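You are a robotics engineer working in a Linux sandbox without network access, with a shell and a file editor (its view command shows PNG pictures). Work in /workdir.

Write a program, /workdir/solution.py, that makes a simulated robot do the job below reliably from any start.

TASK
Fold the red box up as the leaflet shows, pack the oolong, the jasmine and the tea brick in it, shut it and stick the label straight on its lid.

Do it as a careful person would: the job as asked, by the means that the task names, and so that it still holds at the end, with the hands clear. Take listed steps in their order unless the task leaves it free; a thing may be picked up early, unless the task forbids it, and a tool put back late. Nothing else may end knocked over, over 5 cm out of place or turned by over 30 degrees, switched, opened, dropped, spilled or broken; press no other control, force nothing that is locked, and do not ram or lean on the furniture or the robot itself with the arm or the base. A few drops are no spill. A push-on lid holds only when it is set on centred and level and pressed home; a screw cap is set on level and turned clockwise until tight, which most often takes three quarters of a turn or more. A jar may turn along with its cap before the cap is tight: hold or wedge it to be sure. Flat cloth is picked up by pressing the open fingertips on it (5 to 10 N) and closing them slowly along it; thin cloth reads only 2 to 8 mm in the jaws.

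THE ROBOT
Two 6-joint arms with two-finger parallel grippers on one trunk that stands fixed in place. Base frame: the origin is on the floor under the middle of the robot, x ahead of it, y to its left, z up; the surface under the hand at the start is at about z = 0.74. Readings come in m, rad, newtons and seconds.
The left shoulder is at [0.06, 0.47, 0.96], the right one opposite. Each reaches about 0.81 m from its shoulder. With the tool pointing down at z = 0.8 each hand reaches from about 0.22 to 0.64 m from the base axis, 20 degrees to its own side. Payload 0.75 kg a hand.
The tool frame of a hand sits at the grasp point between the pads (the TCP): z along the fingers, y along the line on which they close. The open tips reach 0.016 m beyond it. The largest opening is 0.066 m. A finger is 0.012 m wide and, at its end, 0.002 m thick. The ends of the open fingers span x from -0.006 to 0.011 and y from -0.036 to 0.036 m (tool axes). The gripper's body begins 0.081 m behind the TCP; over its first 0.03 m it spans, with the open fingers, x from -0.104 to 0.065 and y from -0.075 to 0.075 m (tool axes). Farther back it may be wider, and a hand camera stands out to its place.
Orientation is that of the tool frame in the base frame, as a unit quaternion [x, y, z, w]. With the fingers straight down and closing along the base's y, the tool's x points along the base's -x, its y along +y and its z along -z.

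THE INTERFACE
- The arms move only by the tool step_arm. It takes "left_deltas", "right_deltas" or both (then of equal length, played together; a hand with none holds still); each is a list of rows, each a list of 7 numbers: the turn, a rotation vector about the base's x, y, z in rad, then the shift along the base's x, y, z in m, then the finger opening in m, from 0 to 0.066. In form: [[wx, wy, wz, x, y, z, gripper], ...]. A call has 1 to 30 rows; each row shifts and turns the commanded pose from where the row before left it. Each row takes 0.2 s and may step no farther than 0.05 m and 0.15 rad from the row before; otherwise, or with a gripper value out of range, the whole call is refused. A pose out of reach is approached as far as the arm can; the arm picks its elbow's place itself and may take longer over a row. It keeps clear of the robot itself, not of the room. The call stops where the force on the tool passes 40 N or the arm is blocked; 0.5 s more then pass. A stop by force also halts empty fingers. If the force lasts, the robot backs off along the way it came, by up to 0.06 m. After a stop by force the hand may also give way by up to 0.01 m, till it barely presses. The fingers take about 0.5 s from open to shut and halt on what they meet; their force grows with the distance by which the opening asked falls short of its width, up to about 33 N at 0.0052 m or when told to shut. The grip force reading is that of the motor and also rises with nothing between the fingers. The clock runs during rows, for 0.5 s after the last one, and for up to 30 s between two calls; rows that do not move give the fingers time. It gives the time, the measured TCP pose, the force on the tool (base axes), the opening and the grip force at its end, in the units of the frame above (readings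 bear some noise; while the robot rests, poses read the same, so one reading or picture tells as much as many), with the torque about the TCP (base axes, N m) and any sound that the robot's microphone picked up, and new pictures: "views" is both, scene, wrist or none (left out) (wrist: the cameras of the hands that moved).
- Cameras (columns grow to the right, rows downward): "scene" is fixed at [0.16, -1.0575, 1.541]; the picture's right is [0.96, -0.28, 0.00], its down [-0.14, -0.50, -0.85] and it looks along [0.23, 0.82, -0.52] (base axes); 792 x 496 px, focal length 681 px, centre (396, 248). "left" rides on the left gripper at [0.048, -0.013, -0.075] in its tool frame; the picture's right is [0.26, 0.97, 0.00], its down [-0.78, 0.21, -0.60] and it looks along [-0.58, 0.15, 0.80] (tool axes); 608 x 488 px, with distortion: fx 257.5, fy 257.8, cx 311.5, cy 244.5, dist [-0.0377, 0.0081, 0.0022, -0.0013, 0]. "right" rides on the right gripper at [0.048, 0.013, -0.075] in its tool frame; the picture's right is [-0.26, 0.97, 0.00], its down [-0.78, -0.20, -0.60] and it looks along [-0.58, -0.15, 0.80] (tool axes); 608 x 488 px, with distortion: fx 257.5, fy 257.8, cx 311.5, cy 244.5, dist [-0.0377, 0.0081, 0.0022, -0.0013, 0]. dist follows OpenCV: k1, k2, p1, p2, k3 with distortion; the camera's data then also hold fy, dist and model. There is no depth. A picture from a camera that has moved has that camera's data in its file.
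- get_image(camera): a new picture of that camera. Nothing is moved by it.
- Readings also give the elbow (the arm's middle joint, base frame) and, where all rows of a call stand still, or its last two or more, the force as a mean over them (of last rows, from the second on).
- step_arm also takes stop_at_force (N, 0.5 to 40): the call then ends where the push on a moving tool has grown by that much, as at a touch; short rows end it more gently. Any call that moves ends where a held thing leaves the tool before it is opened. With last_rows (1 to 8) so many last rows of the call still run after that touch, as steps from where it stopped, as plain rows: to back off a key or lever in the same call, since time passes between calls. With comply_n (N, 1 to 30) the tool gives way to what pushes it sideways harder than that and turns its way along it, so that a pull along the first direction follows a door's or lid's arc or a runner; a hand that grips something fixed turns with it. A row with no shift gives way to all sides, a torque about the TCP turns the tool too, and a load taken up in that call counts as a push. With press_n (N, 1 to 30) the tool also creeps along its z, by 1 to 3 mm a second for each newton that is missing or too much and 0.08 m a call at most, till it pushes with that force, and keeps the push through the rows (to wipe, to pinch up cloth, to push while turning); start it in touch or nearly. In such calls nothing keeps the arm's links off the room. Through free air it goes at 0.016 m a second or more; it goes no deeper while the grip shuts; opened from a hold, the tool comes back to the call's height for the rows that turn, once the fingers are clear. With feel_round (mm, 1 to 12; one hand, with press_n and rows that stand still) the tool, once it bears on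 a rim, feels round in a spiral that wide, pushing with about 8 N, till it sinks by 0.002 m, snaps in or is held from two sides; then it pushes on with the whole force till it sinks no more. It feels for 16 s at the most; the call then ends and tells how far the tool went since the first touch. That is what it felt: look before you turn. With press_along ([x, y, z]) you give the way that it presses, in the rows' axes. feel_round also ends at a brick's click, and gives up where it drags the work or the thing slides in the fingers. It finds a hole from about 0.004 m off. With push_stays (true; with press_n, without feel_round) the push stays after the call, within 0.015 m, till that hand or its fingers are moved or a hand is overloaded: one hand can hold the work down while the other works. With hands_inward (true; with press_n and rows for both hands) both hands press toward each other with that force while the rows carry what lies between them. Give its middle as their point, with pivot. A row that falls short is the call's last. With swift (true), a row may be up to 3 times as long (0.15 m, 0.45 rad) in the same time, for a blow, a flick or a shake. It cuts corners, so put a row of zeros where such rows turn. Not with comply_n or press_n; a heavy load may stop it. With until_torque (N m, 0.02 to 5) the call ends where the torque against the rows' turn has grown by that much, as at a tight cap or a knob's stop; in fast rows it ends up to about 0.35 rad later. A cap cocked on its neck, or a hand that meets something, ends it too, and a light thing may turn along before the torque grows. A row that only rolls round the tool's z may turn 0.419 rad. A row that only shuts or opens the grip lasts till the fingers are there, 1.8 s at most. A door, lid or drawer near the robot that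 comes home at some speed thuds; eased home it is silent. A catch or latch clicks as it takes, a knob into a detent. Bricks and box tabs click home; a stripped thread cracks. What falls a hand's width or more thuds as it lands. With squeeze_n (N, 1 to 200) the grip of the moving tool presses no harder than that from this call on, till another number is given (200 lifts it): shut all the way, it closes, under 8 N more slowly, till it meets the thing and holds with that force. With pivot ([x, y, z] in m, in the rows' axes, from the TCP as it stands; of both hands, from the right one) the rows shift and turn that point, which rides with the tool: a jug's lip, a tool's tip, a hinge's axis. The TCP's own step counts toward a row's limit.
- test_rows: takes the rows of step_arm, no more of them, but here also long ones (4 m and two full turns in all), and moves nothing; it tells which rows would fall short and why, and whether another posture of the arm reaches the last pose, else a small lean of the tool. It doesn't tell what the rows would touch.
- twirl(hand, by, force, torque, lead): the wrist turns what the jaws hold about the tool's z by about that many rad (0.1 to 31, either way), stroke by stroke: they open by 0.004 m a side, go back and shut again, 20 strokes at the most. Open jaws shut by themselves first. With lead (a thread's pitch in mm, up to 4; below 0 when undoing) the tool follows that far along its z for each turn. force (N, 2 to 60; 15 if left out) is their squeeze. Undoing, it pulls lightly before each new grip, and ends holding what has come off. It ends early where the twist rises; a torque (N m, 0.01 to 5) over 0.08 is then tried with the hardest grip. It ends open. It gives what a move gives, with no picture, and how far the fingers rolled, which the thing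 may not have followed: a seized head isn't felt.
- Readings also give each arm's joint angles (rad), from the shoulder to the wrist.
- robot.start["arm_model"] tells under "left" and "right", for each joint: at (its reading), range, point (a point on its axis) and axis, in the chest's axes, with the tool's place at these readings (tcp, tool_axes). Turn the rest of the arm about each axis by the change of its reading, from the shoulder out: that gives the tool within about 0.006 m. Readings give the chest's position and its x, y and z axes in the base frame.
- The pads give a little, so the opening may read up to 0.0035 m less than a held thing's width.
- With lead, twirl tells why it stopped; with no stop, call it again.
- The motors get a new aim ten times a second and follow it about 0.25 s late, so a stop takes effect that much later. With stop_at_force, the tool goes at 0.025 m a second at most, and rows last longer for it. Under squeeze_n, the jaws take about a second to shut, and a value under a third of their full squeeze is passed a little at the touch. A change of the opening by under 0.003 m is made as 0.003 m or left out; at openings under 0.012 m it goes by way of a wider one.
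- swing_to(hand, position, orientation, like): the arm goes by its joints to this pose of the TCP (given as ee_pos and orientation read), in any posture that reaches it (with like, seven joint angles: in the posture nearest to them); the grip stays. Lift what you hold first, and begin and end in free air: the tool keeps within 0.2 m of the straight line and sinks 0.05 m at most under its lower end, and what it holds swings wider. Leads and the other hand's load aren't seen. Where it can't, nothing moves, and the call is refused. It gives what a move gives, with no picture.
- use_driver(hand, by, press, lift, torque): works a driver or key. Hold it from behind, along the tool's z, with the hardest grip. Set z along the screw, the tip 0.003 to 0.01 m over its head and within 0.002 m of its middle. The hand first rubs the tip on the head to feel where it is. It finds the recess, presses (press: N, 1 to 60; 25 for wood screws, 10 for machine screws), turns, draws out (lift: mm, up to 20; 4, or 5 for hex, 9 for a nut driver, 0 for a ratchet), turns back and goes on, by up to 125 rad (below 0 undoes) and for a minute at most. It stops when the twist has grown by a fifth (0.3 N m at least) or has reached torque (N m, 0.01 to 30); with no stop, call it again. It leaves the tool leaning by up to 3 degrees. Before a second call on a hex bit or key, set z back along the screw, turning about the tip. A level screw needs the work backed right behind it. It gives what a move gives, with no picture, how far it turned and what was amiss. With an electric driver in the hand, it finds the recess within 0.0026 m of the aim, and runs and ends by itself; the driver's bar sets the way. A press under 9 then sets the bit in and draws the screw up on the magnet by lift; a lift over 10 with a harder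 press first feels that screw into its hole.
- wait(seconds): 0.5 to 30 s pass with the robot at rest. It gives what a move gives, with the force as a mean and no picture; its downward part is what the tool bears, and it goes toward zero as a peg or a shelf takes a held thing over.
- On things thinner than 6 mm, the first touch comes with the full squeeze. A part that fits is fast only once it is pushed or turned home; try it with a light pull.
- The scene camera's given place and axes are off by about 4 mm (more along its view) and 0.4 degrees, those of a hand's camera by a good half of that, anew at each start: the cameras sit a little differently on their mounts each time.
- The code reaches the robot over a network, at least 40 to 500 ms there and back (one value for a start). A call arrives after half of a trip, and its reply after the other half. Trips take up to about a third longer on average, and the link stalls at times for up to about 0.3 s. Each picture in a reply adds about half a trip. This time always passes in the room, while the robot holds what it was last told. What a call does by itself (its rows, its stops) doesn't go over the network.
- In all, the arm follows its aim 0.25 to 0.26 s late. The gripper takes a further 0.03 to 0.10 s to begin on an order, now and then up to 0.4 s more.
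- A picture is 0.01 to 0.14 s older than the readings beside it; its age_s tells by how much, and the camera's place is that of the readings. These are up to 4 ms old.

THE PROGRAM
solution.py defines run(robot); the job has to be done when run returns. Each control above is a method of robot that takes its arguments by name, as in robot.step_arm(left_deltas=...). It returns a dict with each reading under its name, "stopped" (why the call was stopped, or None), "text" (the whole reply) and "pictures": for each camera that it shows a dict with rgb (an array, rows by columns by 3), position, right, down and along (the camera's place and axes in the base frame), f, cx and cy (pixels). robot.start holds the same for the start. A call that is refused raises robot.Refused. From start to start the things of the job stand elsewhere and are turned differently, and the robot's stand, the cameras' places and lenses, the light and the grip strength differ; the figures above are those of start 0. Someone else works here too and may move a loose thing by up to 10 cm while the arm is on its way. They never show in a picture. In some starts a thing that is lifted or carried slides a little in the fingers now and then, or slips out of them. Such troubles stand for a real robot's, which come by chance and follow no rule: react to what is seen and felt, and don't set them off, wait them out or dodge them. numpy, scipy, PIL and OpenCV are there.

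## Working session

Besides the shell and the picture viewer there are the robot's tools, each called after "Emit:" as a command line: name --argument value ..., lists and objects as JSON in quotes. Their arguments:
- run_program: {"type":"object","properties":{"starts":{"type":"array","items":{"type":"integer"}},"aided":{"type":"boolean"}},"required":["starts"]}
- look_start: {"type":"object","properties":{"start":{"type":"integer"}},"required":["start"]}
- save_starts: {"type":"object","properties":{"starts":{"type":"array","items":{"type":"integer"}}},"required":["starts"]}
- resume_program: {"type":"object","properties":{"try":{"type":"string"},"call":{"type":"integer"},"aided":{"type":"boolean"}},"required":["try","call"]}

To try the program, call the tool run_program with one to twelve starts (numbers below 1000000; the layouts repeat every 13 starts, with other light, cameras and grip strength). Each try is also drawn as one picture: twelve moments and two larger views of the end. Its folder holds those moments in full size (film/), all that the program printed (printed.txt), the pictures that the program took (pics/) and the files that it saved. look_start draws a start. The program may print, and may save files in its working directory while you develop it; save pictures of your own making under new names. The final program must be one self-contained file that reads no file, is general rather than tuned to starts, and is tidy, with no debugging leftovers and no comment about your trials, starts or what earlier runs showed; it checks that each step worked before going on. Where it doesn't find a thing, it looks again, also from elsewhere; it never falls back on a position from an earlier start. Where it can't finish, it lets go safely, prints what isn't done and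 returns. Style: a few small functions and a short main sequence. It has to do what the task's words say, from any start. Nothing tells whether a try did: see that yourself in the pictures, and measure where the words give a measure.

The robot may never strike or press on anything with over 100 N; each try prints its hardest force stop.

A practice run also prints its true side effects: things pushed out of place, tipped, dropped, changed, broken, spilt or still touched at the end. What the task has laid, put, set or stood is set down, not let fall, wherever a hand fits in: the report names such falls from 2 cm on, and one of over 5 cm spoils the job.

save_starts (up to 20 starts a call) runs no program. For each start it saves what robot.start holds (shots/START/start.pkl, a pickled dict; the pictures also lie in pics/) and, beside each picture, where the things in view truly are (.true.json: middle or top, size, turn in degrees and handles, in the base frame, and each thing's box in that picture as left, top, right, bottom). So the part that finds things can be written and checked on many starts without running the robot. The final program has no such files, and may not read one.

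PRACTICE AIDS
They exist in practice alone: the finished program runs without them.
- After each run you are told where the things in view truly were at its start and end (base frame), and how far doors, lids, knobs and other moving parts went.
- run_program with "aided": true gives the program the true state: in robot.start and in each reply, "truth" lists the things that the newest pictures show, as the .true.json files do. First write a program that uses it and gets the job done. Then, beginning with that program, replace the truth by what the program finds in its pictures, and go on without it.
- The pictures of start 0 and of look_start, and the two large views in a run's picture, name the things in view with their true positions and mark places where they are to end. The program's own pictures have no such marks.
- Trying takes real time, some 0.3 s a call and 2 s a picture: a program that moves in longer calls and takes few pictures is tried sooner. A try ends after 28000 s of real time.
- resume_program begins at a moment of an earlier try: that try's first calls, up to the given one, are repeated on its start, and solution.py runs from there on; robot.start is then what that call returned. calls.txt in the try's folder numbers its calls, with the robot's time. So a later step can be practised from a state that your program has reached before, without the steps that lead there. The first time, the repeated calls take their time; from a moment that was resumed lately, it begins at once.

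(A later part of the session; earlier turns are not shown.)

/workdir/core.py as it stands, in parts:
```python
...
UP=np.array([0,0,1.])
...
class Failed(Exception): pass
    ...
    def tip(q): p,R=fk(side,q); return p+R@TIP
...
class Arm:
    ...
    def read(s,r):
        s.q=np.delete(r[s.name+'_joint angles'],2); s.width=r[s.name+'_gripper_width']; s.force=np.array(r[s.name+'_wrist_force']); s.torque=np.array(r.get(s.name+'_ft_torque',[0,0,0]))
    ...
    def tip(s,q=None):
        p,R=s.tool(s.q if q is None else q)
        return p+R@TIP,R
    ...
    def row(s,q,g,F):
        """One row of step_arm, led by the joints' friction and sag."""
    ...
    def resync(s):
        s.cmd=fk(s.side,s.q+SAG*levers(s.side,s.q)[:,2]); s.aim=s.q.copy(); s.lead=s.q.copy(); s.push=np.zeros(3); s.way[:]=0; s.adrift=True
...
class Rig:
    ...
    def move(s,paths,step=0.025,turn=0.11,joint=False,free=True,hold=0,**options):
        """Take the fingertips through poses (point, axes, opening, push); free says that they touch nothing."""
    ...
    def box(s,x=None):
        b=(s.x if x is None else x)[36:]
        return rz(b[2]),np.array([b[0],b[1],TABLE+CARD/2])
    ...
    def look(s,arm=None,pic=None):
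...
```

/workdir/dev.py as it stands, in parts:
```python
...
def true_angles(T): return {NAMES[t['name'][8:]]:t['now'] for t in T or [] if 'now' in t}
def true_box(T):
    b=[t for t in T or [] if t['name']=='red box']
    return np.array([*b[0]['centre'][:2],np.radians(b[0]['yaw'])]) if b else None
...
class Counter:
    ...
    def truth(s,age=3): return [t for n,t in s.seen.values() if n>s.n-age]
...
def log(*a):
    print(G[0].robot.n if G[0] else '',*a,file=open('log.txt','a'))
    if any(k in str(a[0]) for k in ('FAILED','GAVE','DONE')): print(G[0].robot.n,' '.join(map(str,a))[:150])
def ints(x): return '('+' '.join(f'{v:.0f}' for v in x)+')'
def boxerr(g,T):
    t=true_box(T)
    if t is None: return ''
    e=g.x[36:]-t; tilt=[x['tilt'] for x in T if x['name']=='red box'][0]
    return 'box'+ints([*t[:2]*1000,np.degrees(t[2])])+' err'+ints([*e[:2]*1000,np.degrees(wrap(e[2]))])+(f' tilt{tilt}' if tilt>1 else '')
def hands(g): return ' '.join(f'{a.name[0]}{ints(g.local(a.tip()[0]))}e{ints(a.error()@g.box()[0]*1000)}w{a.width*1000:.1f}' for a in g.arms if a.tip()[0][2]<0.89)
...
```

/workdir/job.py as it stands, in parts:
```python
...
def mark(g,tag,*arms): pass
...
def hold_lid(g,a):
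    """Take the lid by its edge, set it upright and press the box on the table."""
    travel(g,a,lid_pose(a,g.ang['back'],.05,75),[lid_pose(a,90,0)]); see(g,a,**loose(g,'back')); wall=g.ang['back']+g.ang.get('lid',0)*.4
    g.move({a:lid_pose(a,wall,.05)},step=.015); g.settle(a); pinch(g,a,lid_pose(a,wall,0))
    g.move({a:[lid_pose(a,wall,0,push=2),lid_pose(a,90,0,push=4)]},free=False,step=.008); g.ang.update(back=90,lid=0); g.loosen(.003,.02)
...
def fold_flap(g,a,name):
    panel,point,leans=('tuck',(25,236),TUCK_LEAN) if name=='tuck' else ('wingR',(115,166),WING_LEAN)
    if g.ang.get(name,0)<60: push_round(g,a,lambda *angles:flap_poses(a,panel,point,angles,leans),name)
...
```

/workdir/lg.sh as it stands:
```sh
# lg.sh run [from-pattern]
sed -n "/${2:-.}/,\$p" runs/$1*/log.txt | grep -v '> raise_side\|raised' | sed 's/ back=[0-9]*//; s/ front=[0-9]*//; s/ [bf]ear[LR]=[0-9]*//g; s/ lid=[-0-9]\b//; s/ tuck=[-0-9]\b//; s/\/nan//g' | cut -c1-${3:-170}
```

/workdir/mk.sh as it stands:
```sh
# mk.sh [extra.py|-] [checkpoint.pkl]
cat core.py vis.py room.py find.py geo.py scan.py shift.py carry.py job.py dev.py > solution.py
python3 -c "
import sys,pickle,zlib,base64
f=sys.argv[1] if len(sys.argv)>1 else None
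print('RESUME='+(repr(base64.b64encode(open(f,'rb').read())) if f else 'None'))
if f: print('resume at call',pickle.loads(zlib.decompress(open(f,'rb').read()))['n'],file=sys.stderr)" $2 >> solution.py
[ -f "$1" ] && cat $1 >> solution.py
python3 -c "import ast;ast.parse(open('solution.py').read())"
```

View /workdir/v/a.png

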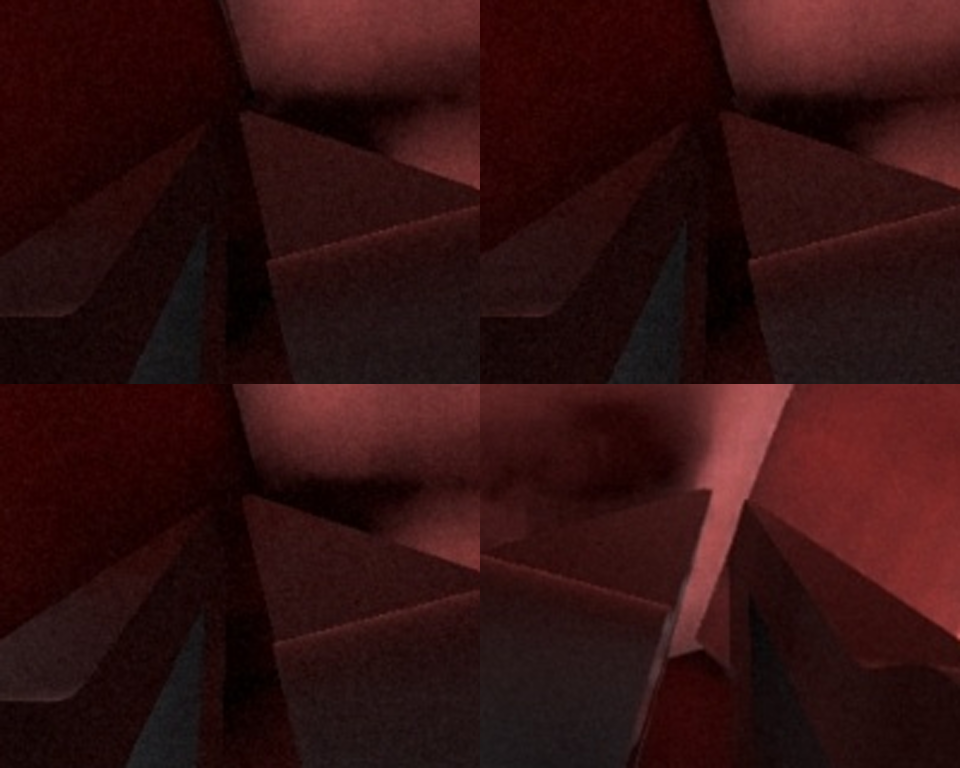

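```bash
cd /workdir; for r in 075 076; do d=$(ls -d runs/${r}_*); echo == $d; sed -n '/^RESUME=/,$p' $d/solution.py | tail -n +2 | cut -c1-260; (cat $d/log.txt 2>/dev/null || cat $d/printed.txt) | cut -c1-170 | tail -22; done
```

```text
== runs/075_start28
def st(g,tag):
    g.look(g.left); T=g.robot.truth(1); A=true_angles(T)
    log(tag,*[f'{A.get(k,np.nan):.0f}' for k in ('outerR','topR','innerR','front')],boxerr(g,T),hands(g),ints(g.left.force),ints(g.right.force))
def poke_pose(a,u,z,push=(0,0,0)):
    c,s=cs(31)
    return a.pose((3*c-u,-14,z-3*s),(s,-.11,c),(0,1,0),.006,push)
def fork_pose(a,u,z,lean=66,push=(0,0,0),width=44,roll=36):
    (c,s),(cr,sr)=cs(lean),cs(roll); low,v=np.array([c,0,-s]),np.array([0,1.,0])
    return a.pose(np.array([u,-8,z])-(cr*low-sr*v)*width/2,(s,0,c),cr*v+sr*low,width/1000,push)
@trial
def run(g,L,R):
    a,b=R,L
    g.move({b:poke_pose(b,76,16),a:fork_pose(a,94,18,push=(-1,0,-15))},free=False,step=.002); st(g,'start')
    for k in range(1,9):
        g.move({b:poke_pose(b,76,16+5*k),a:fork_pose(a,94,18,push=(-1,0,-min(15+k,21)))},free=False,step=.002); st(g,f'up{5*k}')
    g.move({b:poke_pose(b,56,60)},free=False,step=.002); st(g,'back')
387 start 90 96 85 88 box(363 41 -101) err(3 -5 7) tilt2 l(71 -16 12)e(-3 -2 -2)w6.1 r(84 -1 33)e(-3 -6 -1)w47.3 (-9 17 5) (9 8 21)
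389 up5 90 96 85 88 box(362 41 -100) err(4 -5 6) tilt2 l(71 -16 13)e(-2 -2 -7)w6.7 r(85 -1 33)e(-2 -6 -1)w47.8 (2 -4 -13) (3 8 23)
391 up10 90 96 84 88 box(362 41 -100) err(4 -5 6) tilt2 l(71 -16 13)e(-2 -2 -12)w6.7 r(86 -2 32)e(-1 -7 -2)w47.6 (10 -14 -18) (4 8 23)
393 up15 89 96 84 88 box(362 41 -101) err(4 -5 7) tilt2 l(70 -17 13)e(-3 -3 -16)w7.2 r(85 -3 33)e(-2 -8 -1)w48.1 (12 -19 -19) (5 8 24)
395 up20 89 96 83 88 box(362 42 -102) err(4 -6 8) tilt2 l(68 -18 12)e(-5 -4 -22)w7.8 r(85 -4 33)e(-2 -9 -2)w48.7 (10 -18 -22) (3 11 27)
397 up25 89 96 83 88 box(361 43 -102) err(5 -7 8) tilt2 l(67 -19 12)e(-6 -5 -27)w8.1 r(85 -6 32)e(-2 -11 -2)w48.7 (10 -18 -25) (2 11 26)
399 up30 89 96 83 88 box(360 43 -102) err(6 -7 8) l(66 -21 12)e(-7 -7 -32)w8.1 r(84 -7 32)e(-3 -12 -2)w48.7 (9 -20 -26) (5 13 26)
401 up35 89 96 83 88 box(360 44 -103) err(6 -8 9) tilt2 l(66 -22 13)e(-7 -8 -36)w7.5 r(84 -9 32)e(-3 -14 -2)w49.0 (9 -20 -28) (3 11 28)
403 up40 89 96 83 88 box(359 44 -103) err(7 -8 9) tilt3 l(65 -23 13)e(-9 -9 -41)w7.5 r(84 -9 32)e(-3 -14 -2)w49.0 (11 -22 -31) (2 12 30)
404 STOPPED stopped in row 2 (left hand): the force on the tool passed its limit at 40 N (the readings are from after the 
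404 FAILED in move from run : stopped in row 2 (left hand): the force on the tool passed its limit at 40 N (the readings l(66 -24 13)e(0 0 0)w7.2 r(83 -9 34)e(0 0 0)w44.7
404 GAVE UP Failed('stopped in row 2 (left hand): the force on the tool passed its limit at 40 N (the readings are from after the stop); the commanded pose is now ['run:1
404 DONE
407 END back=87 bearL=92 bearR=89 fearL=98 front=88 innerR=84 lid=-2 outerR=90 topR=96 tuck=-0 wingR=-5 box(359 45 -103) err(7 -9 9)
407 END oolon(-390 -128 18 -140 0) jasmi(-387 177 18 -145 0) tea b(-403 68 11 162 0) label(307 266 75 -2 0)
== runs/076_start28
def st(g,tag):
    g.look(g.left); T=g.robot.truth(1); A=true_angles(T)
    log(tag,*[f'{A.get(k,np.nan):.0f}' for k in ('outerR','topR','innerR')],boxerr(g,T),hands(g))
def fork_pose(a,u,z,lean=66,push=(0,0,0),width=44,roll=36):
    (c,s),(cr,sr)=cs(lean),cs(roll); low,v=np.array([c,0,-s]),np.array([0,1.,0])
    return a.pose(np.array([u,-8,z])-(cr*low-sr*v)*width/2,(s,0,c),cr*v+sr*low,width/1000,push)
@trial
def run(g,L,R):
    a,b=R,L
    g.move({b:poke_pose(b,60,18),a:fork_pose(a,93,18,push=(-2,0,-12))},free=False,step=.002); st(g,'start')
    for push in (2,5,9):
        g.move({b:[poke_pose(b,72,16),poke_pose(b,78,16,push)],a:fork_pose(a,93,18,push=(-1-push,0,-12))},free=False,step=.002,hold=2); st(g,f'push{push}')
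        g.move({b:poke_pose(b,58,18),a:fork_pose(a,93,18,push=(-1,0,-12))},free=False,step=.002); st(g,'back')
389 start 89 95 85 box(366 37 -101) err(-0 -1 7) l(56 -25 20)e(-1 2 4)w7.0 r(86 0 34)e(0 -5 -1)w45.2
391 push2 90 95 85 box(363 38 -101) err(3 -2 7) l(73 -28 18)e(-3 -1 4)w5.2 r(85 -2 34)e(-1 -6 -1)w45.5
393 back 89 95 84 box(359 44 -105) err(7 -8 11) l(63 -37 18)e(8 -10 2)w8.1 r(80 -12 34)e(-6 -17 -0)w45.5
395 push5 90 94 86 box(369 39 -102) err(-3 -3 8) l(72 -23 19)e(-3 4 5)w4.1 r(82 -9 33)e(-4 -14 -2)w45.2
397 back 89 92 87 box(367 43 -107) err(-1 -7 13) l(62 -31 18)e(7 -4 1)w7.8 r(78 -19 32)e(-7 -24 -3)w46.4
398 STOPPED stopped in row 12 (left hand): the force on the tool passed its limit at 40 N (the readings are from after the
398 FAILED in move from run : stopped in row 12 (left hand): the force on the tool passed its limit at 40 N (the reading l(68 -23 19)e(0 0 0)w2.9 r(77 -16 33)e(0 0 0)w44.
398 GAVE UP Failed('stopped in row 12 (left hand): the force on the tool passed its limit at 40 N (the readings are from after the stop) (hand on the other arm);  ['run:1
398 DONE
401 END back=88 bearR=89 fearL=98 fearR=89 front=87 innerR=88 lid=-1 outerR=90 topR=93 wingR=-2 box(374 41 -105) err(-8 -5 11)
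401 END oolon(-385 -157 18 -138 0) jasmi(-393 147 18 -143 0) tea b(-405 39 11 164 0) label(298 261 75 0 0)
```

```bash
cd /workdir; cat > t.py <<'E'
def adopt(g):
    for a in g.arms:
        a.read(g.robot.start); a.resync(); a.adrift=False; a.row(a.aim,a.width,np.zeros(3))
    g.look(g.right); t=true_box(g.robot.truth(1)); g.x[36:]=t+[.005,-.001,0]
def st(g,tag):
    v=g.look(g.right); cv2.imwrite(f'm{g.robot.n:04d}.jpg',v.rgb[...,::-1]); T=g.robot.truth(1); A=true_angles(T)
    log(tag,*[f'{A.get(k,np.nan):.0f}' for k in ('outerL','topL','innerL')],boxerr(g,T),hands(g),ints(g.left.force@g.box()[0]),ints(g.right.force@g.box()[0]))
@trial
def run(g,L,R):
    adopt(g); L.grip=.044; R.grip=.006; st(g,'start')
    (pl,Rl),(pr,Rr)=L.tip(),R.tip(); u=g.box()[0][:,0]
    for f in (3,6,9,12,15,18,21):
        g.move({L:(pl,Rl,.044,-u*f*.8-UP*f*.4),R:(pr+u*.002,Rr,.006,u*(f+2))},free=False,hold=1); st(g,f'pull{f}')
        if (R.tip()[0]-pr)@u>.015: break
E
sh mk.sh t.py runs/091_start37/ck_5.pkl
```

```text
resume at call 386
```

Emit:
resume_program --try "runs/091_start37" --call 525 --aided true

```text
start 37: the program ran to its end; ended at 943 s after 10 calls; force stops 1, the hardest at 47 N; side effects: gift box left roll is still touched; picture: runs/092_start37/film.png
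truly, at the start (base frame, m): red box middle [0.38, -0.067, 0.741], turned 26.0 degrees; oolong middle [0.306, 0.324, 0.758], turned 20.0 degrees; red box inside top [0.379, -0.064, 0.743], turned 26.0 degrees; jasmine middle [0.475, 0.331, 0.758], turned 146.0 degrees; tea brick middle [0.558, 0.226, 0.751], turned -18.0 degrees; label middle [0.585, -0.353, 0.815], turned -51.0 degrees; red box left outer wall middle [0.274, -0.12, 0.741], turned to -0.0 degrees (shut 90.0, open 0.0); red box tuck flap middle [0.281, 0.133, 0.741], turned to -0.0 degrees (shut 90.0, open 0.0); red box left front ear middle [0.314, -0.185, 0.741], turned to -0.0 degrees (shut 90.0, open 0.0); red box front wall middle [0.415, -0.136, 0.741], turned to 0.0 degrees (shut 90.0, open 0.0); red box left wall top middle [0.248, -0.133, 0.741], turned to -0.0 degrees (shut 90.0, open 0.0); red box lid middle [0.312, 0.069, 0.741], turned to -0.0 degrees (shut 90.0, open 0.0); red box right lid wing middle [0.402, 0.115, 0.741], turned to 0.0 degrees (shut 90.0, open 0.0); red box left back ear middle [0.246, -0.05, 0.741], turned to 0.0 degrees (shut 90.0, open 0.0); red box back wall middle [0.346, 0.002, 0.741], turned to -0.0 degrees (shut 90.0, open 0.0); red box left inner wall middle [0.223, -0.146, 0.741], turned to -0.0 degrees (shut 90.0, open 0.0)
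truly, at the end (base frame, m): red box middle [0.368, 0.032, 0.741], turned -89.0 degrees; red box inside top [0.372, 0.032, 0.743], turned -89.0 degrees; jasmine middle [0.541, 0.376, 0.758], turned 147.0 degrees; tea brick middle [0.457, 0.456, 0.751], turned -59.0 degrees; label middle [0.585, -0.353, 0.815], turned -51.0 degrees; red box left wall top middle [0.366, 0.122, 0.792], turned to 93.3 degrees (shut 90.0, open 0.0); red box left outer wall middle [0.366, 0.126, 0.767], turned to 89.5 degrees (shut 90.0, open 0.0); red box left inner wall middle [0.366, 0.119, 0.767], turned to 85.9 degrees (shut 90.0, open 0.0); red box left back ear middle [0.395, 0.123, 0.766], turned to 89.4 degrees (shut 90.0, open 0.0); red box front wall middle [0.317, 0.031, 0.767], turned to 89.6 degrees (shut 90.0, open 0.0); red box left lid wing middle [0.419, 0.134, 0.843], turned to 0.4 degrees (shut 90.0, open 0.0); red box back wall middle [0.42, 0.033, 0.767], turned to 89.4 degrees (shut 90.0, open 0.0); red box lid middle [0.422, 0.034, 0.842], turned to -1.3 degrees (shut 90.0, open 0.0); red box right outer wall middle [0.371, -0.061, 0.767], turned to 89.4 degrees (shut 90.0, open 0.0); red box right wall top middle [0.371, -0.058, 0.792], turned to 92.5 degrees (shut 90.0, open 0.0); red box tuck flap middle [0.424, 0.033, 0.914], turned to 0.4 degrees (shut 90.0, open 0.0)
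truly, parts that move: red box left outer wall turns from 90 (shut) to 0 (open) degrees: -0 at the start, -0.3 to 90.6 on the way, 89.5 at the end; red box tuck flap turns from 90 (shut) to 0 (open) degrees: -0 at the start, -0 to 0.7 on the way, 0.4 at the end; red box left front ear turns from 90 (shut) to 0 (open) degrees: -0 at the start, -23.3 to 151.5 on the way, 89.4 at the end; red box front wall turns from 90 (shut) to 0 (open) degrees: 0 at the start, 0 to 144 on the way, 89.6 at the end; red box left wall top turns from 90 (shut) to 0 (open) degrees: -0 at the start, -0 to 95.8 on the way, 93.3 at the end; red box lid turns from 90 (shut) to 0 (open) degrees: -0 at the start, -1.5 to 1.8 on the way, -1.3 at the end; red box right lid wing turns from 90 (shut) to 0 (open) degrees: 0 at the start, 0 to 0.8 on the way, 0.1 at the end; red box left back ear turns from 90 (shut) to 0 (open) degrees: 0 at the start, -24.2 to 150.7 on the way, 89.4 at the end
393 FAILED in move from run : stopped in row 2 (left hand): the force on the tool passed its limit at 47 N (the readings l(-97 -0 33)e(0 0 0)w50.0 r(-72 -
393 GAVE UP Failed('stopped in row 2 (left hand): the force on the tool passed its limit at 47 N (the readings are from after the stop); the commanded pos
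393 DONE
```

```bash
cd /workdir; cut -c1-190 runs/092*/log.txt
```

```text
388 start 90 96 85 box(365 28 -90) err(5 -1 0) l(-92 -3 34)e(0 0 0)w47.2 r(-83 -16 15)e(0 0 0)w4.4 (1 4 23) (10 -3 3)
390 pull3 89 95 85 box(365 28 -90) err(5 -1 0) tilt3 l(-95 -2 33)e(-3 1 -1)w48.4 r(-74 -10 9)e(7 7 -6)w4.8 (4 3 32) (-11 4 -4)
392 pull6 89 95 85 box(366 28 -90) err(4 -1 0) tilt4 l(-96 -2 32)e(-4 0 -2)w49.6 r(-72 -8 9)e(9 8 -6)w3.6 (8 -0 40) (-11 1 3)
393 STOPPED stopped in row 2 (left hand): the force on the tool passed its limit at 47 N (the readings are from after the 
393 FAILED in move from run : stopped in row 2 (left hand): the force on the tool passed its limit at 47 N (the readings l(-97 -0 33)e(0 0 0)w50.0 r(-72 -8 10)e(0 0 0)w5.2
393 GAVE UP Failed('stopped in row 2 (left hand): the force on the tool passed its limit at 47 N (the readings are from after the stop); the commanded pose is now ['run:1360', 'run:1394', 'm
393 DONE
396 END back=89 bearL=89 fearL=89 front=90 innerL=86 innerR=87 lid=-1 outerL=90 outerR=89 topL=93 topR=92 tuck=0 wingL=0 box(368 32 -89) err(2 -5 -1)
396 END oolon(-427 -43 18 108 0) jasmi(-341 179 18 -124 0) tea b(-422 96 11 30 0) label(389 210 75 38 0)
```

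```bash
cd /workdir; ls runs/092*/; python3 - <<'E'
import cv2,numpy as np,glob
fs=sorted(glob.glob('runs/092_start37/m0*.jpg'))+['runs/092_start37/zr.jpg']
ims=[cv2.imread(f) for f in fs]
ims=[cv2.resize((255*(i[140:300,210:410]/255.)**.6).astype(np.uint8),None,fx=2.2,fy=2.2,interpolation=cv2.INTER_CUBIC) for i in ims]
cv2.imwrite('v/a.png',np.vstack([np.hstack(ims[:2]),np.hstack(ims[2:4])]))
E
```

```text
calls.txt
ck_end.pkl
film
film.png
log.txt
m0388.jpg
m0390.jpg
m0392.jpg
pics
printed.txt
solution.py
zl.jpg
zr.jpg
zs.jpg
```

View /workdir/v/a.png

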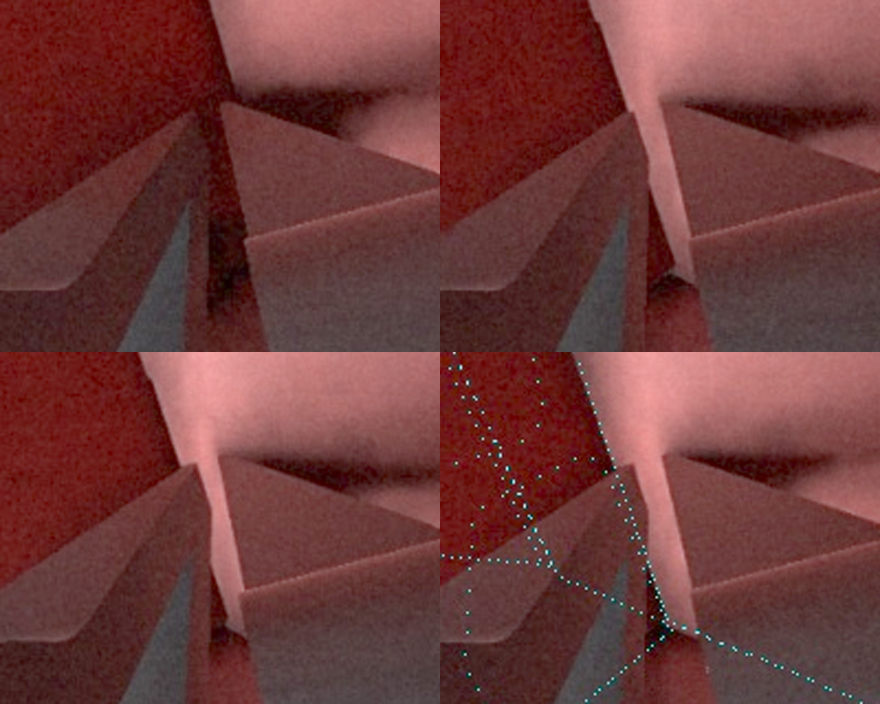

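```bash
cd /workdir; python3 - <<'E'
s=open('t.py').read()
i=s.index('    for f in (3,6')
s=s[:i]+'''    g.move({L:(pl-UP*.003,Rl,.044,-UP*9)},free=False,hold=1); st(g,'pressed')
    for d,f in ((.008,0),(.016,0),(.024,0),(.024,3),(.024,6),(.024,9),(.024,12),(.024,15)):
        g.move({L:(pl-UP*.003,Rl,.044,-u*f*.6-UP*9),R:(pr+u*d+UP*.002,Rr,.006,u*f)},free=False,step=.006,hold=1); st(g,f'pull{d} {f}')
        if (R.tip()[0]-pr)@u>.019: break
'''
open('t.py','w').write(s)
E
sh mk.sh t.py runs/091_start37/ck_5.pkl
```

```text
resume at call 386
```

Emit:
resume_program --try "runs/091_start37" --call 526 --aided true

```text
start 37: the program ran to its end; ended at 948 s after 13 calls; force stops 0; side effects: gift box left roll is still touched; picture: runs/093_start37/film.png
truly, at the start (base frame, m): red box middle [0.38, -0.067, 0.741], turned 26.0 degrees; oolong middle [0.306, 0.324, 0.758], turned 20.0 degrees; red box inside top [0.379, -0.064, 0.743], turned 26.0 degrees; jasmine middle [0.475, 0.331, 0.758], turned 146.0 degrees; tea brick middle [0.558, 0.226, 0.751], turned -18.0 degrees; label middle [0.585, -0.353, 0.815], turned -51.0 degrees; red box left outer wall middle [0.274, -0.12, 0.741], turned to -0.0 degrees (shut 90.0, open 0.0); red box tuck flap middle [0.281, 0.133, 0.741], turned to -0.0 degrees (shut 90.0, open 0.0); red box left front ear middle [0.314, -0.185, 0.741], turned to -0.0 degrees (shut 90.0, open 0.0); red box front wall middle [0.415, -0.136, 0.741], turned to 0.0 degrees (shut 90.0, open 0.0); red box left wall top middle [0.248, -0.133, 0.741], turned to -0.0 degrees (shut 90.0, open 0.0); red box lid middle [0.312, 0.069, 0.741], turned to -0.0 degrees (shut 90.0, open 0.0); red box right lid wing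 middle [0.402, 0.115, 0.741], turned to 0.0 degrees (shut 90.0, open 0.0); red box left back ear middle [0.246, -0.05, 0.741], turned to 0.0 degrees (shut 90.0, open 0.0); red box back wall middle [0.346, 0.002, 0.741], turned to -0.0 degrees (shut 90.0, open 0.0); red box left inner wall middle [0.223, -0.146, 0.741], turned to -0.0 degrees (shut 90.0, open 0.0)
truly, at the end (base frame, m): red box middle [0.359, 0.026, 0.741], turned -91.0 degrees; red box inside top [0.363, 0.026, 0.743], turned -91.0 degrees; jasmine middle [0.541, 0.376, 0.758], turned 147.0 degrees; tea brick middle [0.457, 0.456, 0.751], turned -59.0 degrees; label middle [0.585, -0.353, 0.815], turned -51.0 degrees; red box left wall top middle [0.361, 0.116, 0.792], turned to 94.8 degrees (shut 90.0, open 0.0); red box left outer wall middle [0.361, 0.119, 0.767], turned to 89.8 degrees (shut 90.0, open 0.0); red box left inner wall middle [0.361, 0.112, 0.767], turned to 84.4 degrees (shut 90.0, open 0.0); red box left back ear middle [0.39, 0.115, 0.766], turned to 89.5 degrees (shut 90.0, open 0.0); red box front wall middle [0.308, 0.027, 0.767], turned to 89.4 degrees (shut 90.0, open 0.0); red box left lid wing middle [0.412, 0.125, 0.843], turned to 0.4 degrees (shut 90.0, open 0.0); red box back wall middle [0.411, 0.025, 0.767], turned to 89.9 degrees (shut 90.0, open 0.0); red box lid middle [0.411, 0.025, 0.842], turned to 0.5 degrees (shut 90.0, open 0.0); red box right outer wall middle [0.358, -0.068, 0.767], turned to 89.4 degrees (shut 90.0, open 0.0); red box right wall top middle [0.358, -0.064, 0.792], turned to 92.5 degrees (shut 90.0, open 0.0); red box tuck flap middle [0.41, 0.025, 0.914], turned to 0.4 degrees (shut 90.0, open 0.0)
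truly, parts that move: red box left outer wall turns from 90 (shut) to 0 (open) degrees: -0 at the start, -0 to 90.5 on the way, 89.8 at the end; red box tuck flap turns from 90 (shut) to 0 (open) degrees: -0 at the start, -0 to 0.4 on the way, 0.4 at the end; red box left front ear turns from 90 (shut) to 0 (open) degrees: -0 at the start, -0 to 90 on the way, 90 at the end; red box front wall turns from 90 (shut) to 0 (open) degrees: 0 at the start, 0 to 89.6 on the way, 89.4 at the end; red box left wall top turns from 90 (shut) to 0 (open) degrees: -0 at the start, -0 to 95.8 on the way, 94.8 at the end; red box lid turns from 90 (shut) to 0 (open) degrees: -0 at the start, -0 to 0.5 on the way, 0.5 at the end; red box right lid wing turns from 90 (shut) to 0 (open) degrees: 0 at the start, 0 to 0.1 on the way, 0.1 at the end; red box left back ear turns from 90 (shut) to 0 (open) degrees: 0 at the start, 0 to 90 on the way, 89.5 at the end
396 DONE
```

```bash
cd /workdir; cut -c1-190 runs/093*/log.txt
```

```text
388 start 90 95 86 box(362 27 -92) err(5 -1 0) l(-92 1 40)e(0 0 0)w44.4 r(-84 -17 14)e(0 0 0)w4.4 (-9 -3 1) (11 -3 4)
390 pressed 90 95 86 box(361 28 -92) err(6 -2 0) l(-92 -3 35)e(-0 -4 -2)w46.4 r(-84 -19 14)e(-1 -1 0)w4.4 (-0 -0 17) (6 -2 2)
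392 pull0.008 0 90 95 84 box(360 26 -91) err(7 0 -1) l(-90 -7 35)e(2 -7 -2)w46.4 r(-79 -22 12)e(-4 -5 -4)w5.2 (-1 0 18) (-10 7 -6)
394 pull0.016 0 90 95 84 box(360 26 -91) err(7 0 -1) l(-90 -6 35)e(2 -7 -2)w46.4 r(-70 -24 8)e(-2 -7 -8)w5.2 (0 -2 19) (-12 7 -7)
396 pull0.024 0 90 95 84 box(359 26 -91) err(8 0 -1) l(-90 -6 35)e(2 -7 -2)w46.4 r(-63 -25 10)e(-3 -7 -6)w5.2 (0 -1 19) (-10 6 -8)
396 DONE
399 END back=90 bearL=90 front=89 innerL=84 lid=0 outerL=90 outerR=89 topL=95 topR=92 tuck=0 wingL=0 box(359 26 -91) err(8 0 -1)
399 END jasmi(-353 176 18 -122 0) tea b(-432 90 11 32 0) label(375 233 75 40 0)
```

```bash
cd /workdir; sh lg.sh 091_start38 'STEP 7' 220 | head -30; echo; sh lg.sh 091_start33 'STEP 7' 220 | head -12;  sh lg.sh 091_start35 'STEP 7' 220 | head -12; sed -n '614,636p' runs/091_start38/calls.txt | tr '\n' ';'
```

```text
614 STEP 7 folding the flaps of the lid
614  > push_flaps
616   see 0.68 r box(362 21 -92) err(4 -2 -2)
634  * wingL innerR=95 topL=93 topR=84 wingL=73 box(361 8 -88) err(5 11 -6) tilt3 l(-80 51 121)e(-21 22 6)w0.0 r(75 57 89)e(7 6 1)w2.3
649  * tuck innerR=95 topR=84 tuck=139 wingL=42 box(368 21 -95) err(-2 -2 1) l(-30 41 137)e(-5 13 11)w0.0 r(69 54 89)e(1 2 1)w2.1
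652   see 0.87 l tuck=82/81 box(368 20 -95) err(1 0 0)
670  * wingR innerR=95 topR=84 tuck=75 wingL=42 wingR=149 box(368 19 -96) err(1 1 1) r(57 28 117)e(-2 -1 1)w0.0
679   fit 0.74 tuck=78/75 wingL=87/41 wingR=94/880 box(368 19 -96) err(2 -0 0) !innerR=86/95
679 STEP 8 shutting the lid
679  > crease_lid
690  * pinched  l(-65 48 125)e(-1 0 1)w0.0 r(64 48 122)e(-0 0 -2)w7.3
694  * 72 innerL=83 innerR=95 lid=35 topL=97 topR=84 tuck=75 wingL=34 wingR=172 box(334 6 -71) err(36 13 -25) l(-64 -19 74)e(1 -1 4)w0.0 r(59 1 104)e(-6 19 33)w19.8
700   fit 0.73 lid=17/16 tuck=75/75 wingL=94/33 wingR=94/102 box(324 -26 -73) err(2 -1 -1) !innerR=86/95
700  > crease_lid
710  * pinched  l(-65 25 117)e(-0 -2 -2)w0.0 r(64 28 121)e(-0 1 1)w5.2
714  * 72 innerL=83 innerR=95 lid=38 topL=97 topR=84 wingL=29 wingR=148 box(291 -44 -52) err(35 17 -22) l(-64 -17 72)e(0 1 1)w0.0 r(66 2 97)e(1 20 27)w18.5
720   fit 0.76 lid=18/17 tuck=75/75 wingL=94 wingR=94/103 box(290 -52 -48) err(2 -1 -0) !innerR=86/95
720  > crease_lid
720 FAILED in travel : the left hand cannot make the move from [241.  55. 875.] 
720  > back_off left
722  > back_off right
728   fit 0.78 lid=18/17 tuck=75/75 wingL=94 wingR=94/103 box(290 -52 -48) err(2 -1 -0) !innerR=86/95
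728 GAVE UP Failed('the lid does not bend') ['shut_lid:1178', 'insist:965']
731 END innerR=95 lid=17 outerR=90 topR=84 tuck=75 wingL=33 wingR=103 box(290 -52 -48) err(2 -1 -0)
731 END oolon(51 -11 21 -52 0) jasmi(6 25 21 -118 0) tea b(-48 5 14 90 0) label(337 -112 75 -14 0)

608 STEP 7 folding the flaps of the lid
608  > push_flaps
610   fit 0.64 box(355 27 -92) err(2 0 -0)
610   see 0.60 r box(355 27 -92) err(2 0 -0)
628  * wingL innerR=87 wingL=136 box(355 25 -93) err(2 2 1) l(-60 31 118)e(-1 2 2)w0.0 r(70 52 87)e(2 0 -1)w2.1
643  * tuck innerR=87 tuck=141 wingL=80 box(355 25 -93) err(2 2 1) l(-28 34 130)e(-3 6 3)w0.0 r(69 53 87)e(1 1 -1)w1.8
665  * wingR tuck=75 wingL=80 wingR=156 box(357 23 -94) err(2 1 2) r(54 27 118)e(-5 -2 2)w0.0
674   fit 0.75 tuck=73/75 wingL=82/80 wingR=87/93 box(357 23 -94) err(6 -1 2)
674 STEP 8 shutting the lid
674  > crease_lid
685  * pinched  l(-64 44 125)e(0 2 2)w9.5 r(66 44 124)e(1 1 1)w12.6
689  * 72 lid=69 wingL=164 wingR=162 box(364 18 -93) err(-1 4 1) l(-64 -13 76)e(0 5 5)w9.5 r(66 -13 73)e(2 5 3)w12.9
557 STEP 7 folding the flaps of the lid
557  > push_flaps
559   see 0.65 r box(366 22 -93) err(3 -1 2)
578  * wingL innerL=95 innerR=99 topL=84 topR=80 wingL=147 box(371 20 -92) err(-2 1 1) l(-57 29 119)e(1 0 3)w0.0 r(70 50 86)e(2 -2 -2)w2.0
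593  * tuck innerR=99 topL=84 topR=80 tuck=145 wingL=87 box(371 20 -92) err(-2 1 1) l(-29 39 134)e(-4 11 8)w0.0 r(69 51 86)e(1 -0 -2)w2.0
596   see 0.88 l tuck=82/86 box(372 20 -92) err(-1 -0 1)
614  * wingR innerR=99 topL=84 topR=80 tuck=76 wingL=87 wingR=153 box(372 18 -92) err(-1 2 1) r(56 27 117)e(-2 -1 1)w0.0
623   fit 0.77 tuck=76/76 wingL=82/87 wingR=82/911 box(372 18 -92) err(0 -1 2) !topR=93/80 !innerR=86/99
623 STEP 8 shutting the lid
623  > crease_lid
633  * pinched  l(-64 49 124)e(0 -0 0)w11.6 r(66 50 122)e(1 1 -2)w9.5
637  * 72 innerL=95 innerR=99 topL=84 topR=80 wingL=164 wingR=166 box(379 20 -90) err(-7 -3 -0) l(-66 -16 73)e(-1 2 3)w11.2 r(64 -13 75)e(-0 5 5)w9.5
614 1009.9 s get_image;615 1013.8 s step_arm;616 1013.9 s get_image;617 1015.6 s step_arm;618 1016.4 s step_arm;619 1017.6 s step_arm;620 1018.5 s step_arm;621 1022.1 s swing_to;622 1023.3 s step_arm;623 1024.9 s step_arm;624 1025.8 s step_arm;625 1026.9 s step_arm;626 1027.9 s step_arm;627 1028.9 s step_arm;628 1029.9 s step_arm;629 1030.9 s step_arm;630 1031.7 s step_arm;631 1032.5 s step_arm;632 1033.2 s step_arm;633 1041.8 s wait;634 1041.9 s get_image;635 1045.4 s step_arm;636 1048.8 s swing_to;
```

```bash
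cd /workdir; cat > t.py <<'E'
@trial
def run(g,L,R):
    hold_lid(g,R)
    _m=Rig.move
    def m(s,*a,**k):
        _m(s,*a,**k); mark(s,'w',L); log('   q',ints(np.degrees(L.q)),ints(np.degrees(L.q-L.aim)*10),'F',ints(L.force@s.box()[0]),'ff',ints(L.push@s.box()[0]))
    Rig.move=m
    fold_flap(g,L,'wingL')
E
sh mk.sh t.py runs/091_start38/ck_7.pkl
```

```text
resume at call 614
```

Emit:
resume_program --try "runs/091_start38" --call 614 --aided true

```text
start 38: the program ran to its end; ended at 1049 s after 38 calls; force stops 0; side effects: gift box lid is still touched; picture: runs/094_start38/film.png
truly, at the start (base frame, m): red box middle [0.42, -0.083, 0.741], turned -19.0 degrees; oolong middle [0.26, 0.246, 0.758], turned -57.0 degrees; red box inside top [0.421, -0.079, 0.743], turned -19.0 degrees; jasmine middle [0.515, 0.357, 0.758], turned -169.0 degrees; tea brick middle [0.478, 0.233, 0.751], turned 32.0 degrees; label middle [0.432, -0.377, 0.815], turned -62.0 degrees; red box left lid wing middle [0.376, 0.095, 0.741], turned to 0.0 degrees (shut 90.0, open 0.0); red box tuck flap middle [0.494, 0.129, 0.741], turned to -0.0 degrees (shut 90.0, open 0.0); red box lid middle [0.47, 0.062, 0.741], turned to -0.0 degrees (shut 90.0, open 0.0); red box left back ear middle [0.339, 0.026, 0.741], turned to 0.0 degrees (shut 90.0, open 0.0); red box left front ear middle [0.289, -0.117, 0.741], turned to -0.0 degrees (shut 90.0, open 0.0); red box front wall middle [0.395, -0.155, 0.741], turned to 0.0 degrees (shut 90.0, open 0.0); red box back wall middle [0.445, -0.01, 0.741], turned to -0.0 degrees (shut 90.0, open 0.0); red box left outer wall middle [0.308, -0.044, 0.741], turned to -0.0 degrees (shut 90.0, open 0.0); red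 box left wall top middle [0.28, -0.034, 0.741], turned to -0.0 degrees (shut 90.0, open 0.0); red box left inner wall middle [0.254, -0.025, 0.741], turned to 0.0 degrees (shut 90.0, open 0.0)
truly, at the end (base frame, m): red box middle [0.366, 0.022, 0.742], turned -93.0 degrees; oolong middle [0.354, -0.026, 0.761], turned -141.0 degrees; red box inside top [0.37, 0.022, 0.743], turned -93.0 degrees; jasmine middle [0.39, 0.015, 0.761], turned 149.0 degrees; tea brick middle [0.37, 0.065, 0.754], turned -4.0 degrees; label middle [0.432, -0.377, 0.815], turned -62.0 degrees; red box right lid wing middle [0.412, -0.081, 0.843], turned to -0.7 degrees (shut 90.0, open 0.0); red box right wall top middle [0.361, -0.068, 0.793], turned to 84.1 degrees (shut 90.0, open 0.0); red box lid middle [0.418, 0.019, 0.842], turned to 0.7 degrees (shut 90.0, open 0.0); red box right inner wall middle [0.361, -0.064, 0.769], turned to 95.1 degrees (shut 90.0, open 0.0); red box right outer wall middle [0.361, -0.072, 0.767], turned to 89.5 degrees (shut 90.0, open 0.0); red box left lid wing middle [0.404, 0.103, 0.843], turned to 86.5 degrees (shut 90.0, open 0.0); red box back wall middle [0.417, 0.019, 0.767], turned to 89.7 degrees (shut 90.0, open 0.0); red box right front ear middle [0.331, -0.066, 0.766], turned to 89.4 degrees (shut 90.0, open 0.0); red box tuck flap middle [0.417, 0.019, 0.914], turned to 0.3 degrees (shut 90.0, open 0.0); red box left wall top middle [0.371, 0.112, 0.793], turned to 92.7 degrees (shut 90.0, open 0.0)
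truly, parts that move: red box left lid wing turns from 90 (shut) to 0 (open) degrees: 0 at the start, 0 to 145.8 on the way, 86.5 at the end; red box tuck flap turns from 90 (shut) to 0 (open) degrees: -0 at the start, -0 to 0.5 on the way, 0.3 at the end; red box lid turns from 90 (shut) to 0 (open) degrees: -0 at the start, -0.2 to 1.9 on the way, 0.7 at the end; red box left back ear turns from 90 (shut) to 0 (open) degrees: 0 at the start, -24.1 to 154.4 on the way, 89.4 at the end; red box left front ear turns from 90 (shut) to 0 (open) degrees: -0 at the start, -22.1 to 158.7 on the way, 89.4 at the end; red box front wall turns from 90 (shut) to 0 (open) degrees: 0 at the start, 0 to 142.9 on the way, 89.4 at the end; red box back wall turns from 90 (shut) to 0 (open) degrees: -0 at the start, -0.1 to 142.5 on the way, 89.7 at the end; red box left outer wall turns from 90 (shut) to 0 (open) degrees: -0 at the start, -0.3 to 90.7 on the way, 89.4 at the end
649 DONE
```

```bash
cd /workdir; sh lg.sh 094 | sed 's/innerR=[0-9]* //; s/top[LR]=[0-9]* //g'
```

```text
616   see 0.69 r box(362 21 -92) err(4 -0 -1)
625  * w box(363 22 -92) err(3 -1 -1) l(-160 81 133)e(-2 -1 -3)w0.0 r(69 52 88)e(1 0 1)w1.8
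625    q (12 39 94 -105 -74 -42) (-3 3 1 -2 -1 -7) F (-1 -7 3) ff (0 0 0)
627  * w box(363 22 -92) err(3 -1 -1) l(-108 75 117)e(-1 2 2)w0.0 r(69 52 88)e(1 0 1)w1.8
627    q (19 41 93 -100 -69 -42) (-2 -0 1 6 -1 -2) F (-2 -8 4) ff (0 0 0)
629  * w wingL=3 box(363 22 -92) err(3 -1 -1) l(-114 58 115)e(1 1 -1)w0.0 r(69 51 87)e(1 -0 -1)w1.8
629    q (19 39 98 -100 -68 -44) (1 -0 -0 -0 4 5) F (3 9 -5) ff (0 0 0)
631  * w wingL=13 box(360 20 -90) err(6 1 -3) l(-116 44 115)e(-1 2 -0)w0.0 r(68 51 88)e(0 -0 0)w2.1
631    q (20 34 109 -90 -61 -56) (-1 -0 -3 -6 3 10) F (0 9 -6) ff (0 -0 0)
633  * w wingL=29 box(358 19 -89) err(8 2 -4) l(-110 33 118)e(-2 3 2)w0.0 r(68 51 88)e(0 -0 0)w2.1
633    q (23 30 118 -77 -55 -70) (-3 -3 -3 -4 2 8) F (-0 9 -6) ff (0 -0 0)
635  * w wingL=68 box(358 19 -89) err(8 2 -4) l(-96 22 118)e(0 0 2)w0.0 r(68 51 88)e(0 -0 0)w2.1
635    q (28 27 124 -61 -50 -84) (-1 -4 -3 -10 3 9) F (-1 7 -6) ff (1 -0 0)
637  * w innerL=86 wingL=96 box(360 20 -90) err(6 1 -3) l(-83 17 117)e(2 -1 2)w0.0 r(68 51 88)e(0 -0 0)w2.1
637    q (34 26 127 -47 -47 -96) (1 -1 -1 -6 -2 0) F (1 6 -6) ff (1 0 -0)
639  * w innerL=86 wingL=113 box(364 21 -92) err(2 -0 -1) l(-75 20 117)e(-1 0 1)w0.0 r(69 52 88)e(1 1 0)w1.8
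639    q (39 25 129 -32 -43 -107) (-3 -2 0 -8 0 4) F (1 5 -7) ff (0 0 -0)
641  * w innerL=86 wingL=132 box(365 22 -93) err(1 -1 -0) l(-64 24 117)e(1 -0 1)w0.0 r(69 52 88)e(1 1 0)w1.8
641    q (43 26 128 -18 -41 -117) (-1 -1 -1 -6 -1 6) F (-7 -6 3) ff (1 1 -0)
643  * w innerL=86 wingL=144 box(365 22 -93) err(1 -1 -0) l(-58 28 117)e(1 -1 2)w0.0 r(69 52 88)e(1 1 0)w2.1
643    q (46 26 127 -8 -39 -126) (-1 -3 0 -7 3 6) F (-6 -6 4) ff (0 0 -0)
645  * w innerL=86 wingL=144 box(365 22 -93) err(1 -1 -0) l(-58 29 117)e(1 0 1)w0.0 r(69 53 88)e(1 1 1)w2.1
645    q (46 26 127 -7 -39 -126) (1 -2 -1 -1 3 2) F (-5 -5 5) ff (0 0 -0)
647  * wingL innerL=86 wingL=146 box(366 22 -93) err(-0 -1 -0) l(-58 29 117)e(1 0 1)w0.0 r(69 53 88)e(1 1 1)w2.1
649  * w wingL=86 box(366 22 -93) err(-0 -1 -0) l(-161 18 138)e(-0 -2 0)w0.0 r(69 54 88)e(1 2 0)w2.1
649    q (16 23 126 -81 -58 -72) (0 -2 4 1 0 2) F (2 7 -5) ff (0 0 0)
649 DONE
652 END outerR=90 wingL=86 wingR=-1 box(366 22 -93) err(-0 -1 -0)
652 END oolon(49 -9 21 -48 0) jasmi(6 24 21 -118 0) tea b(-43 2 14 89 0) label(395 87 75 31 0)
```

```bash
cd /workdir; sed -n '/STEP 2/,$p' runs/091_start36/log.txt | cut -c1-200 | head -50; grep -h 'levered' runs/091*/log.txt | cut -c1-60 | awk '{print $4,$5,$6,$7}' | tr '\n' ';'; echo; grep -h 'fit.*\(fear\|bear\)L=' runs/091*/log.txt | grep -v 'front=\|back=' | cut -c1-50 | tr '\n' ';'
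```

```text
152 STEP 2 creasing the flaps
152  > lever_up inner 14
171  * levered innerL=40 innerR=41 topL=4 topR=3 box(365 26 -91) err(4 2 -0) l(-168 -29 20)e(-3 -4 -2)w49.8 r(167 -28 21)e(2 -3 0)w50.6
178   fit 0.92 innerL=19/20 innerR=20/21 box(368 21 -91) err(5 0 -0)
178  > lever_up fear 12
192  * levered fearL=13 innerL=20 innerR=21 box(368 16 -91) err(5 6 -1) l(-104 -76 18)e(-1 -5 -3)w45.4
199   fit 0.92 fearL=12/14 box(369 15 -92) err(5 -0 1)
199  > lever_up bear 22
211  * levered bearL=46 fearL=14 innerL=20 innerR=21 box(368 16 -92) err(4 1 0) l(-104 68 20)e(-2 -3 -1)w50.8
219   fit 0.92 bearL=20/24 box(370 13 -92) err(5 -1 0)
219 STEP 3 raising the long walls
219  > lift_wall -1
234 FAILED in pinch : the card is not between the fingers l(-130 -77 27)e(-24 3 9)w0.0 r(-2 -8 6)e(6 -1 1)w3.8
234  > back_off left
236  > back_off right
244   fit 0.93 front=-2/nan fearL=14/14 box(366 14 -92) err(5 -1 0)
244  > lift_wall -1
254   see 0.96 l fearL=15/14 box(366 14 -92) err(1 -4 -0)
260 FAILED in pinch : the card is not between the fingers l(-135 -78 29)e(-29 2 11)w0.0 r(-5 -9 7)e(4 -1 2)w3.6
260  > back_off left
262  > back_off right
270   fit 0.92 front=-2/nan fearL=13/14 box(364 14 -92) err(5 -1 0)
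270  > lift_wall -1
286 FAILED in pinch : the card is not between the fingers l(-133 -75 29)e(-27 5 11)w0.0 r(-6 -9 6)e(4 -1 1)w3.8
286  > back_off left
288  > back_off right
296   fit 0.93 front=-1/nan fearL=14/14 box(361 15 -92) err(6 -1 -0)
296 GAVE UP Failed('the front wall does not come up') ['raise_walls:1036', 'insist:965']
299 END bearL=24 bearR=0 fearL=14 fearR=0 innerL=20 innerR=21 outerL=0 outerR=0 topL=1 topR=0 box(361 15 -92) err(6 -1 -0)
299 END oolon(-433 45 18 57 0) jasmi(-366 173 18 -76 0) tea b(-476 151 11 -59 0) label(397 122 75 26 0)
innerL=41 innerR=44 topL=3 topR=2;fearL=45 innerL=21 innerR=22 box(370;bearL=46 fearL=24 innerL=21 innerR=22;innerL=38 innerR=47 topL=5 box(369;fearL=17 innerL=19 innerR=24 box(369;bearL=44 fearL=17 innerL=19 innerR=24;innerL=40 innerR=43 topL=5 topR=3;fearL=45 innerL=20 innerR=22 box(372;bearL=43 fearL=24 innerL=20 box(371;innerL=40 innerR=41 topL=4 topR=3;fearL=13 innerL=20 innerR=21 box(368;bearL=46 fearL=14 innerL=20 innerR=21;innerL=41 innerR=44 topL=3 topR=3;fearL=43 innerL=20 innerR=23 box(366;bearL=45 fearL=23 innerL=20 box(366;innerL=41 innerR=42 topL=3 topR=3;fearL=47 innerL=20 innerR=21 box(365;bearL=46 fearL=25 innerL=20 box(367;
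130   fit 0.90 fearL=18/24 box(371 34 -96) err(4 -;150   fit 0.90 bearL=19/24 box(373 31 -96) err(4 -;436   fit 0.86 box(365 39 -94) err(3 -1 0) !fearL=;114   fit 0.89 fearL=17/17 box(371 54 -96) err(1 -;137   fit 0.89 bearL=19/23 box(372 52 -97) err(1 -;417   fit 0.85 box(368 59 -94) err(-0 -4 0) !fearL;113   fit 0.92 fearL=23/24 box(372 39 -97) err(-0 ;137   fit 0.93 bearL=20/23 box(373 36 -98) err(-1 ;420   fit 0.88 box(371 33 -95) err(0 1 1) !topR=93;199   fit 0.92 fearL=12/14 box(369 15 -92) err(5 -;219   fit 0.92 bearL=20/24 box(370 13 -92) err(5 -;165   fit 0.93 fearL=23/23 box(366 32 -94) err(5 0;188   fit 0.93 bearL=19/24 box(366 26 -94) err(5 0;169   fit 0.91 fearL=21/25 box(367 32 -93) err(2 -;190   fit 0.91 bearL=21/24 box(369 29 -94) err(3 -;485   fit 0.86 box(366 39 -94) err(3 -2 -0) !fearL;
```

```bash
cd /workdir; sed -n '/STEP 6/,$p' runs/091_start34/log.txt | cut -c1-220 | head -50; sed -n '505,560p' runs/091_start34/calls.txt | tr '\n' ';'
```

```text
505 STEP 6 packing the tea
508   fit 0.98 box(368 59 -95) err(1 -1 -0)
508  grasp oolong (350 17) 13 (240 -185 20)
510   look oolong 3 (527 431 0) (1 -1 758 58 0)
520   look oolong 0 (350 17 -180) (-5 -1 761 -6 0)
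523   fit 0.97 box(368 59 -95) err(-3 -1 0)
523  grasp jasmine (385 54) 11 (260 -185 28)
525   look jasmine 1 (319 479 0) (3 -1 758 -99 0)
537   look jasmine None (385 54 -185) (52 -260 758 -153 0)
537  > seek left jasmine
540 FAILED in travel : it found no way there; nothing moved 
540 GAVE UP Failed(Refused('it found no way there; nothing moved')) ['carry:902', 'seek:849', 'travel:476', 'swing:115']
543 END fearL=89 fearR=89 front=90 innerR=87 lid=0 outerL=90 outerR=89 topL=93 topR=92 tuck=-0 wingL=0 wingR=-1 box(368 59 -95) err(-3 -1 0)
543 END oolon(42 -9 21 89 0) jasmi(-251 -57 18 -58 0) tea b(-292 207 11 0 0) label(386 41 75 -6 0)
505 873.9 s get_image;506 875.0 s step_arm;507 880.1 s step_arm;508 880.2 s get_image;509 886.7 s step_arm;510 886.8 s get_image;511 888.8 s step_arm;512 889.8 s step_arm;513 891.4 s step_arm;514 892.5 s step_arm;515 898.7 s step_arm;516 900.8 s step_arm;517 902.2 s step_arm;518 903.7 s step_arm;519 905.0 s step_arm;520 905.2 s get_image;521 906.1 s step_arm;522 907.4 s step_arm;523 907.5 s get_image;524 913.9 s step_arm;525 914.1 s get_image;526 916.0 s step_arm;527 916.9 s step_arm;528 917.7 s step_arm;529 918.6 s step_arm;530 920.2 s step_arm;531 921.2 s step_arm;532 924.1 s step_arm;533 924.9 s step_arm;534 926.2 s step_arm;535 927.8 s step_arm;536 929.1 s step_arm;537 929.3 s get_image;538 936.1 s step_arm;539 938.6 s step_arm;540 938.9 s get_image;541 939.1 s get_image;542 939.6 s get_image;
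```

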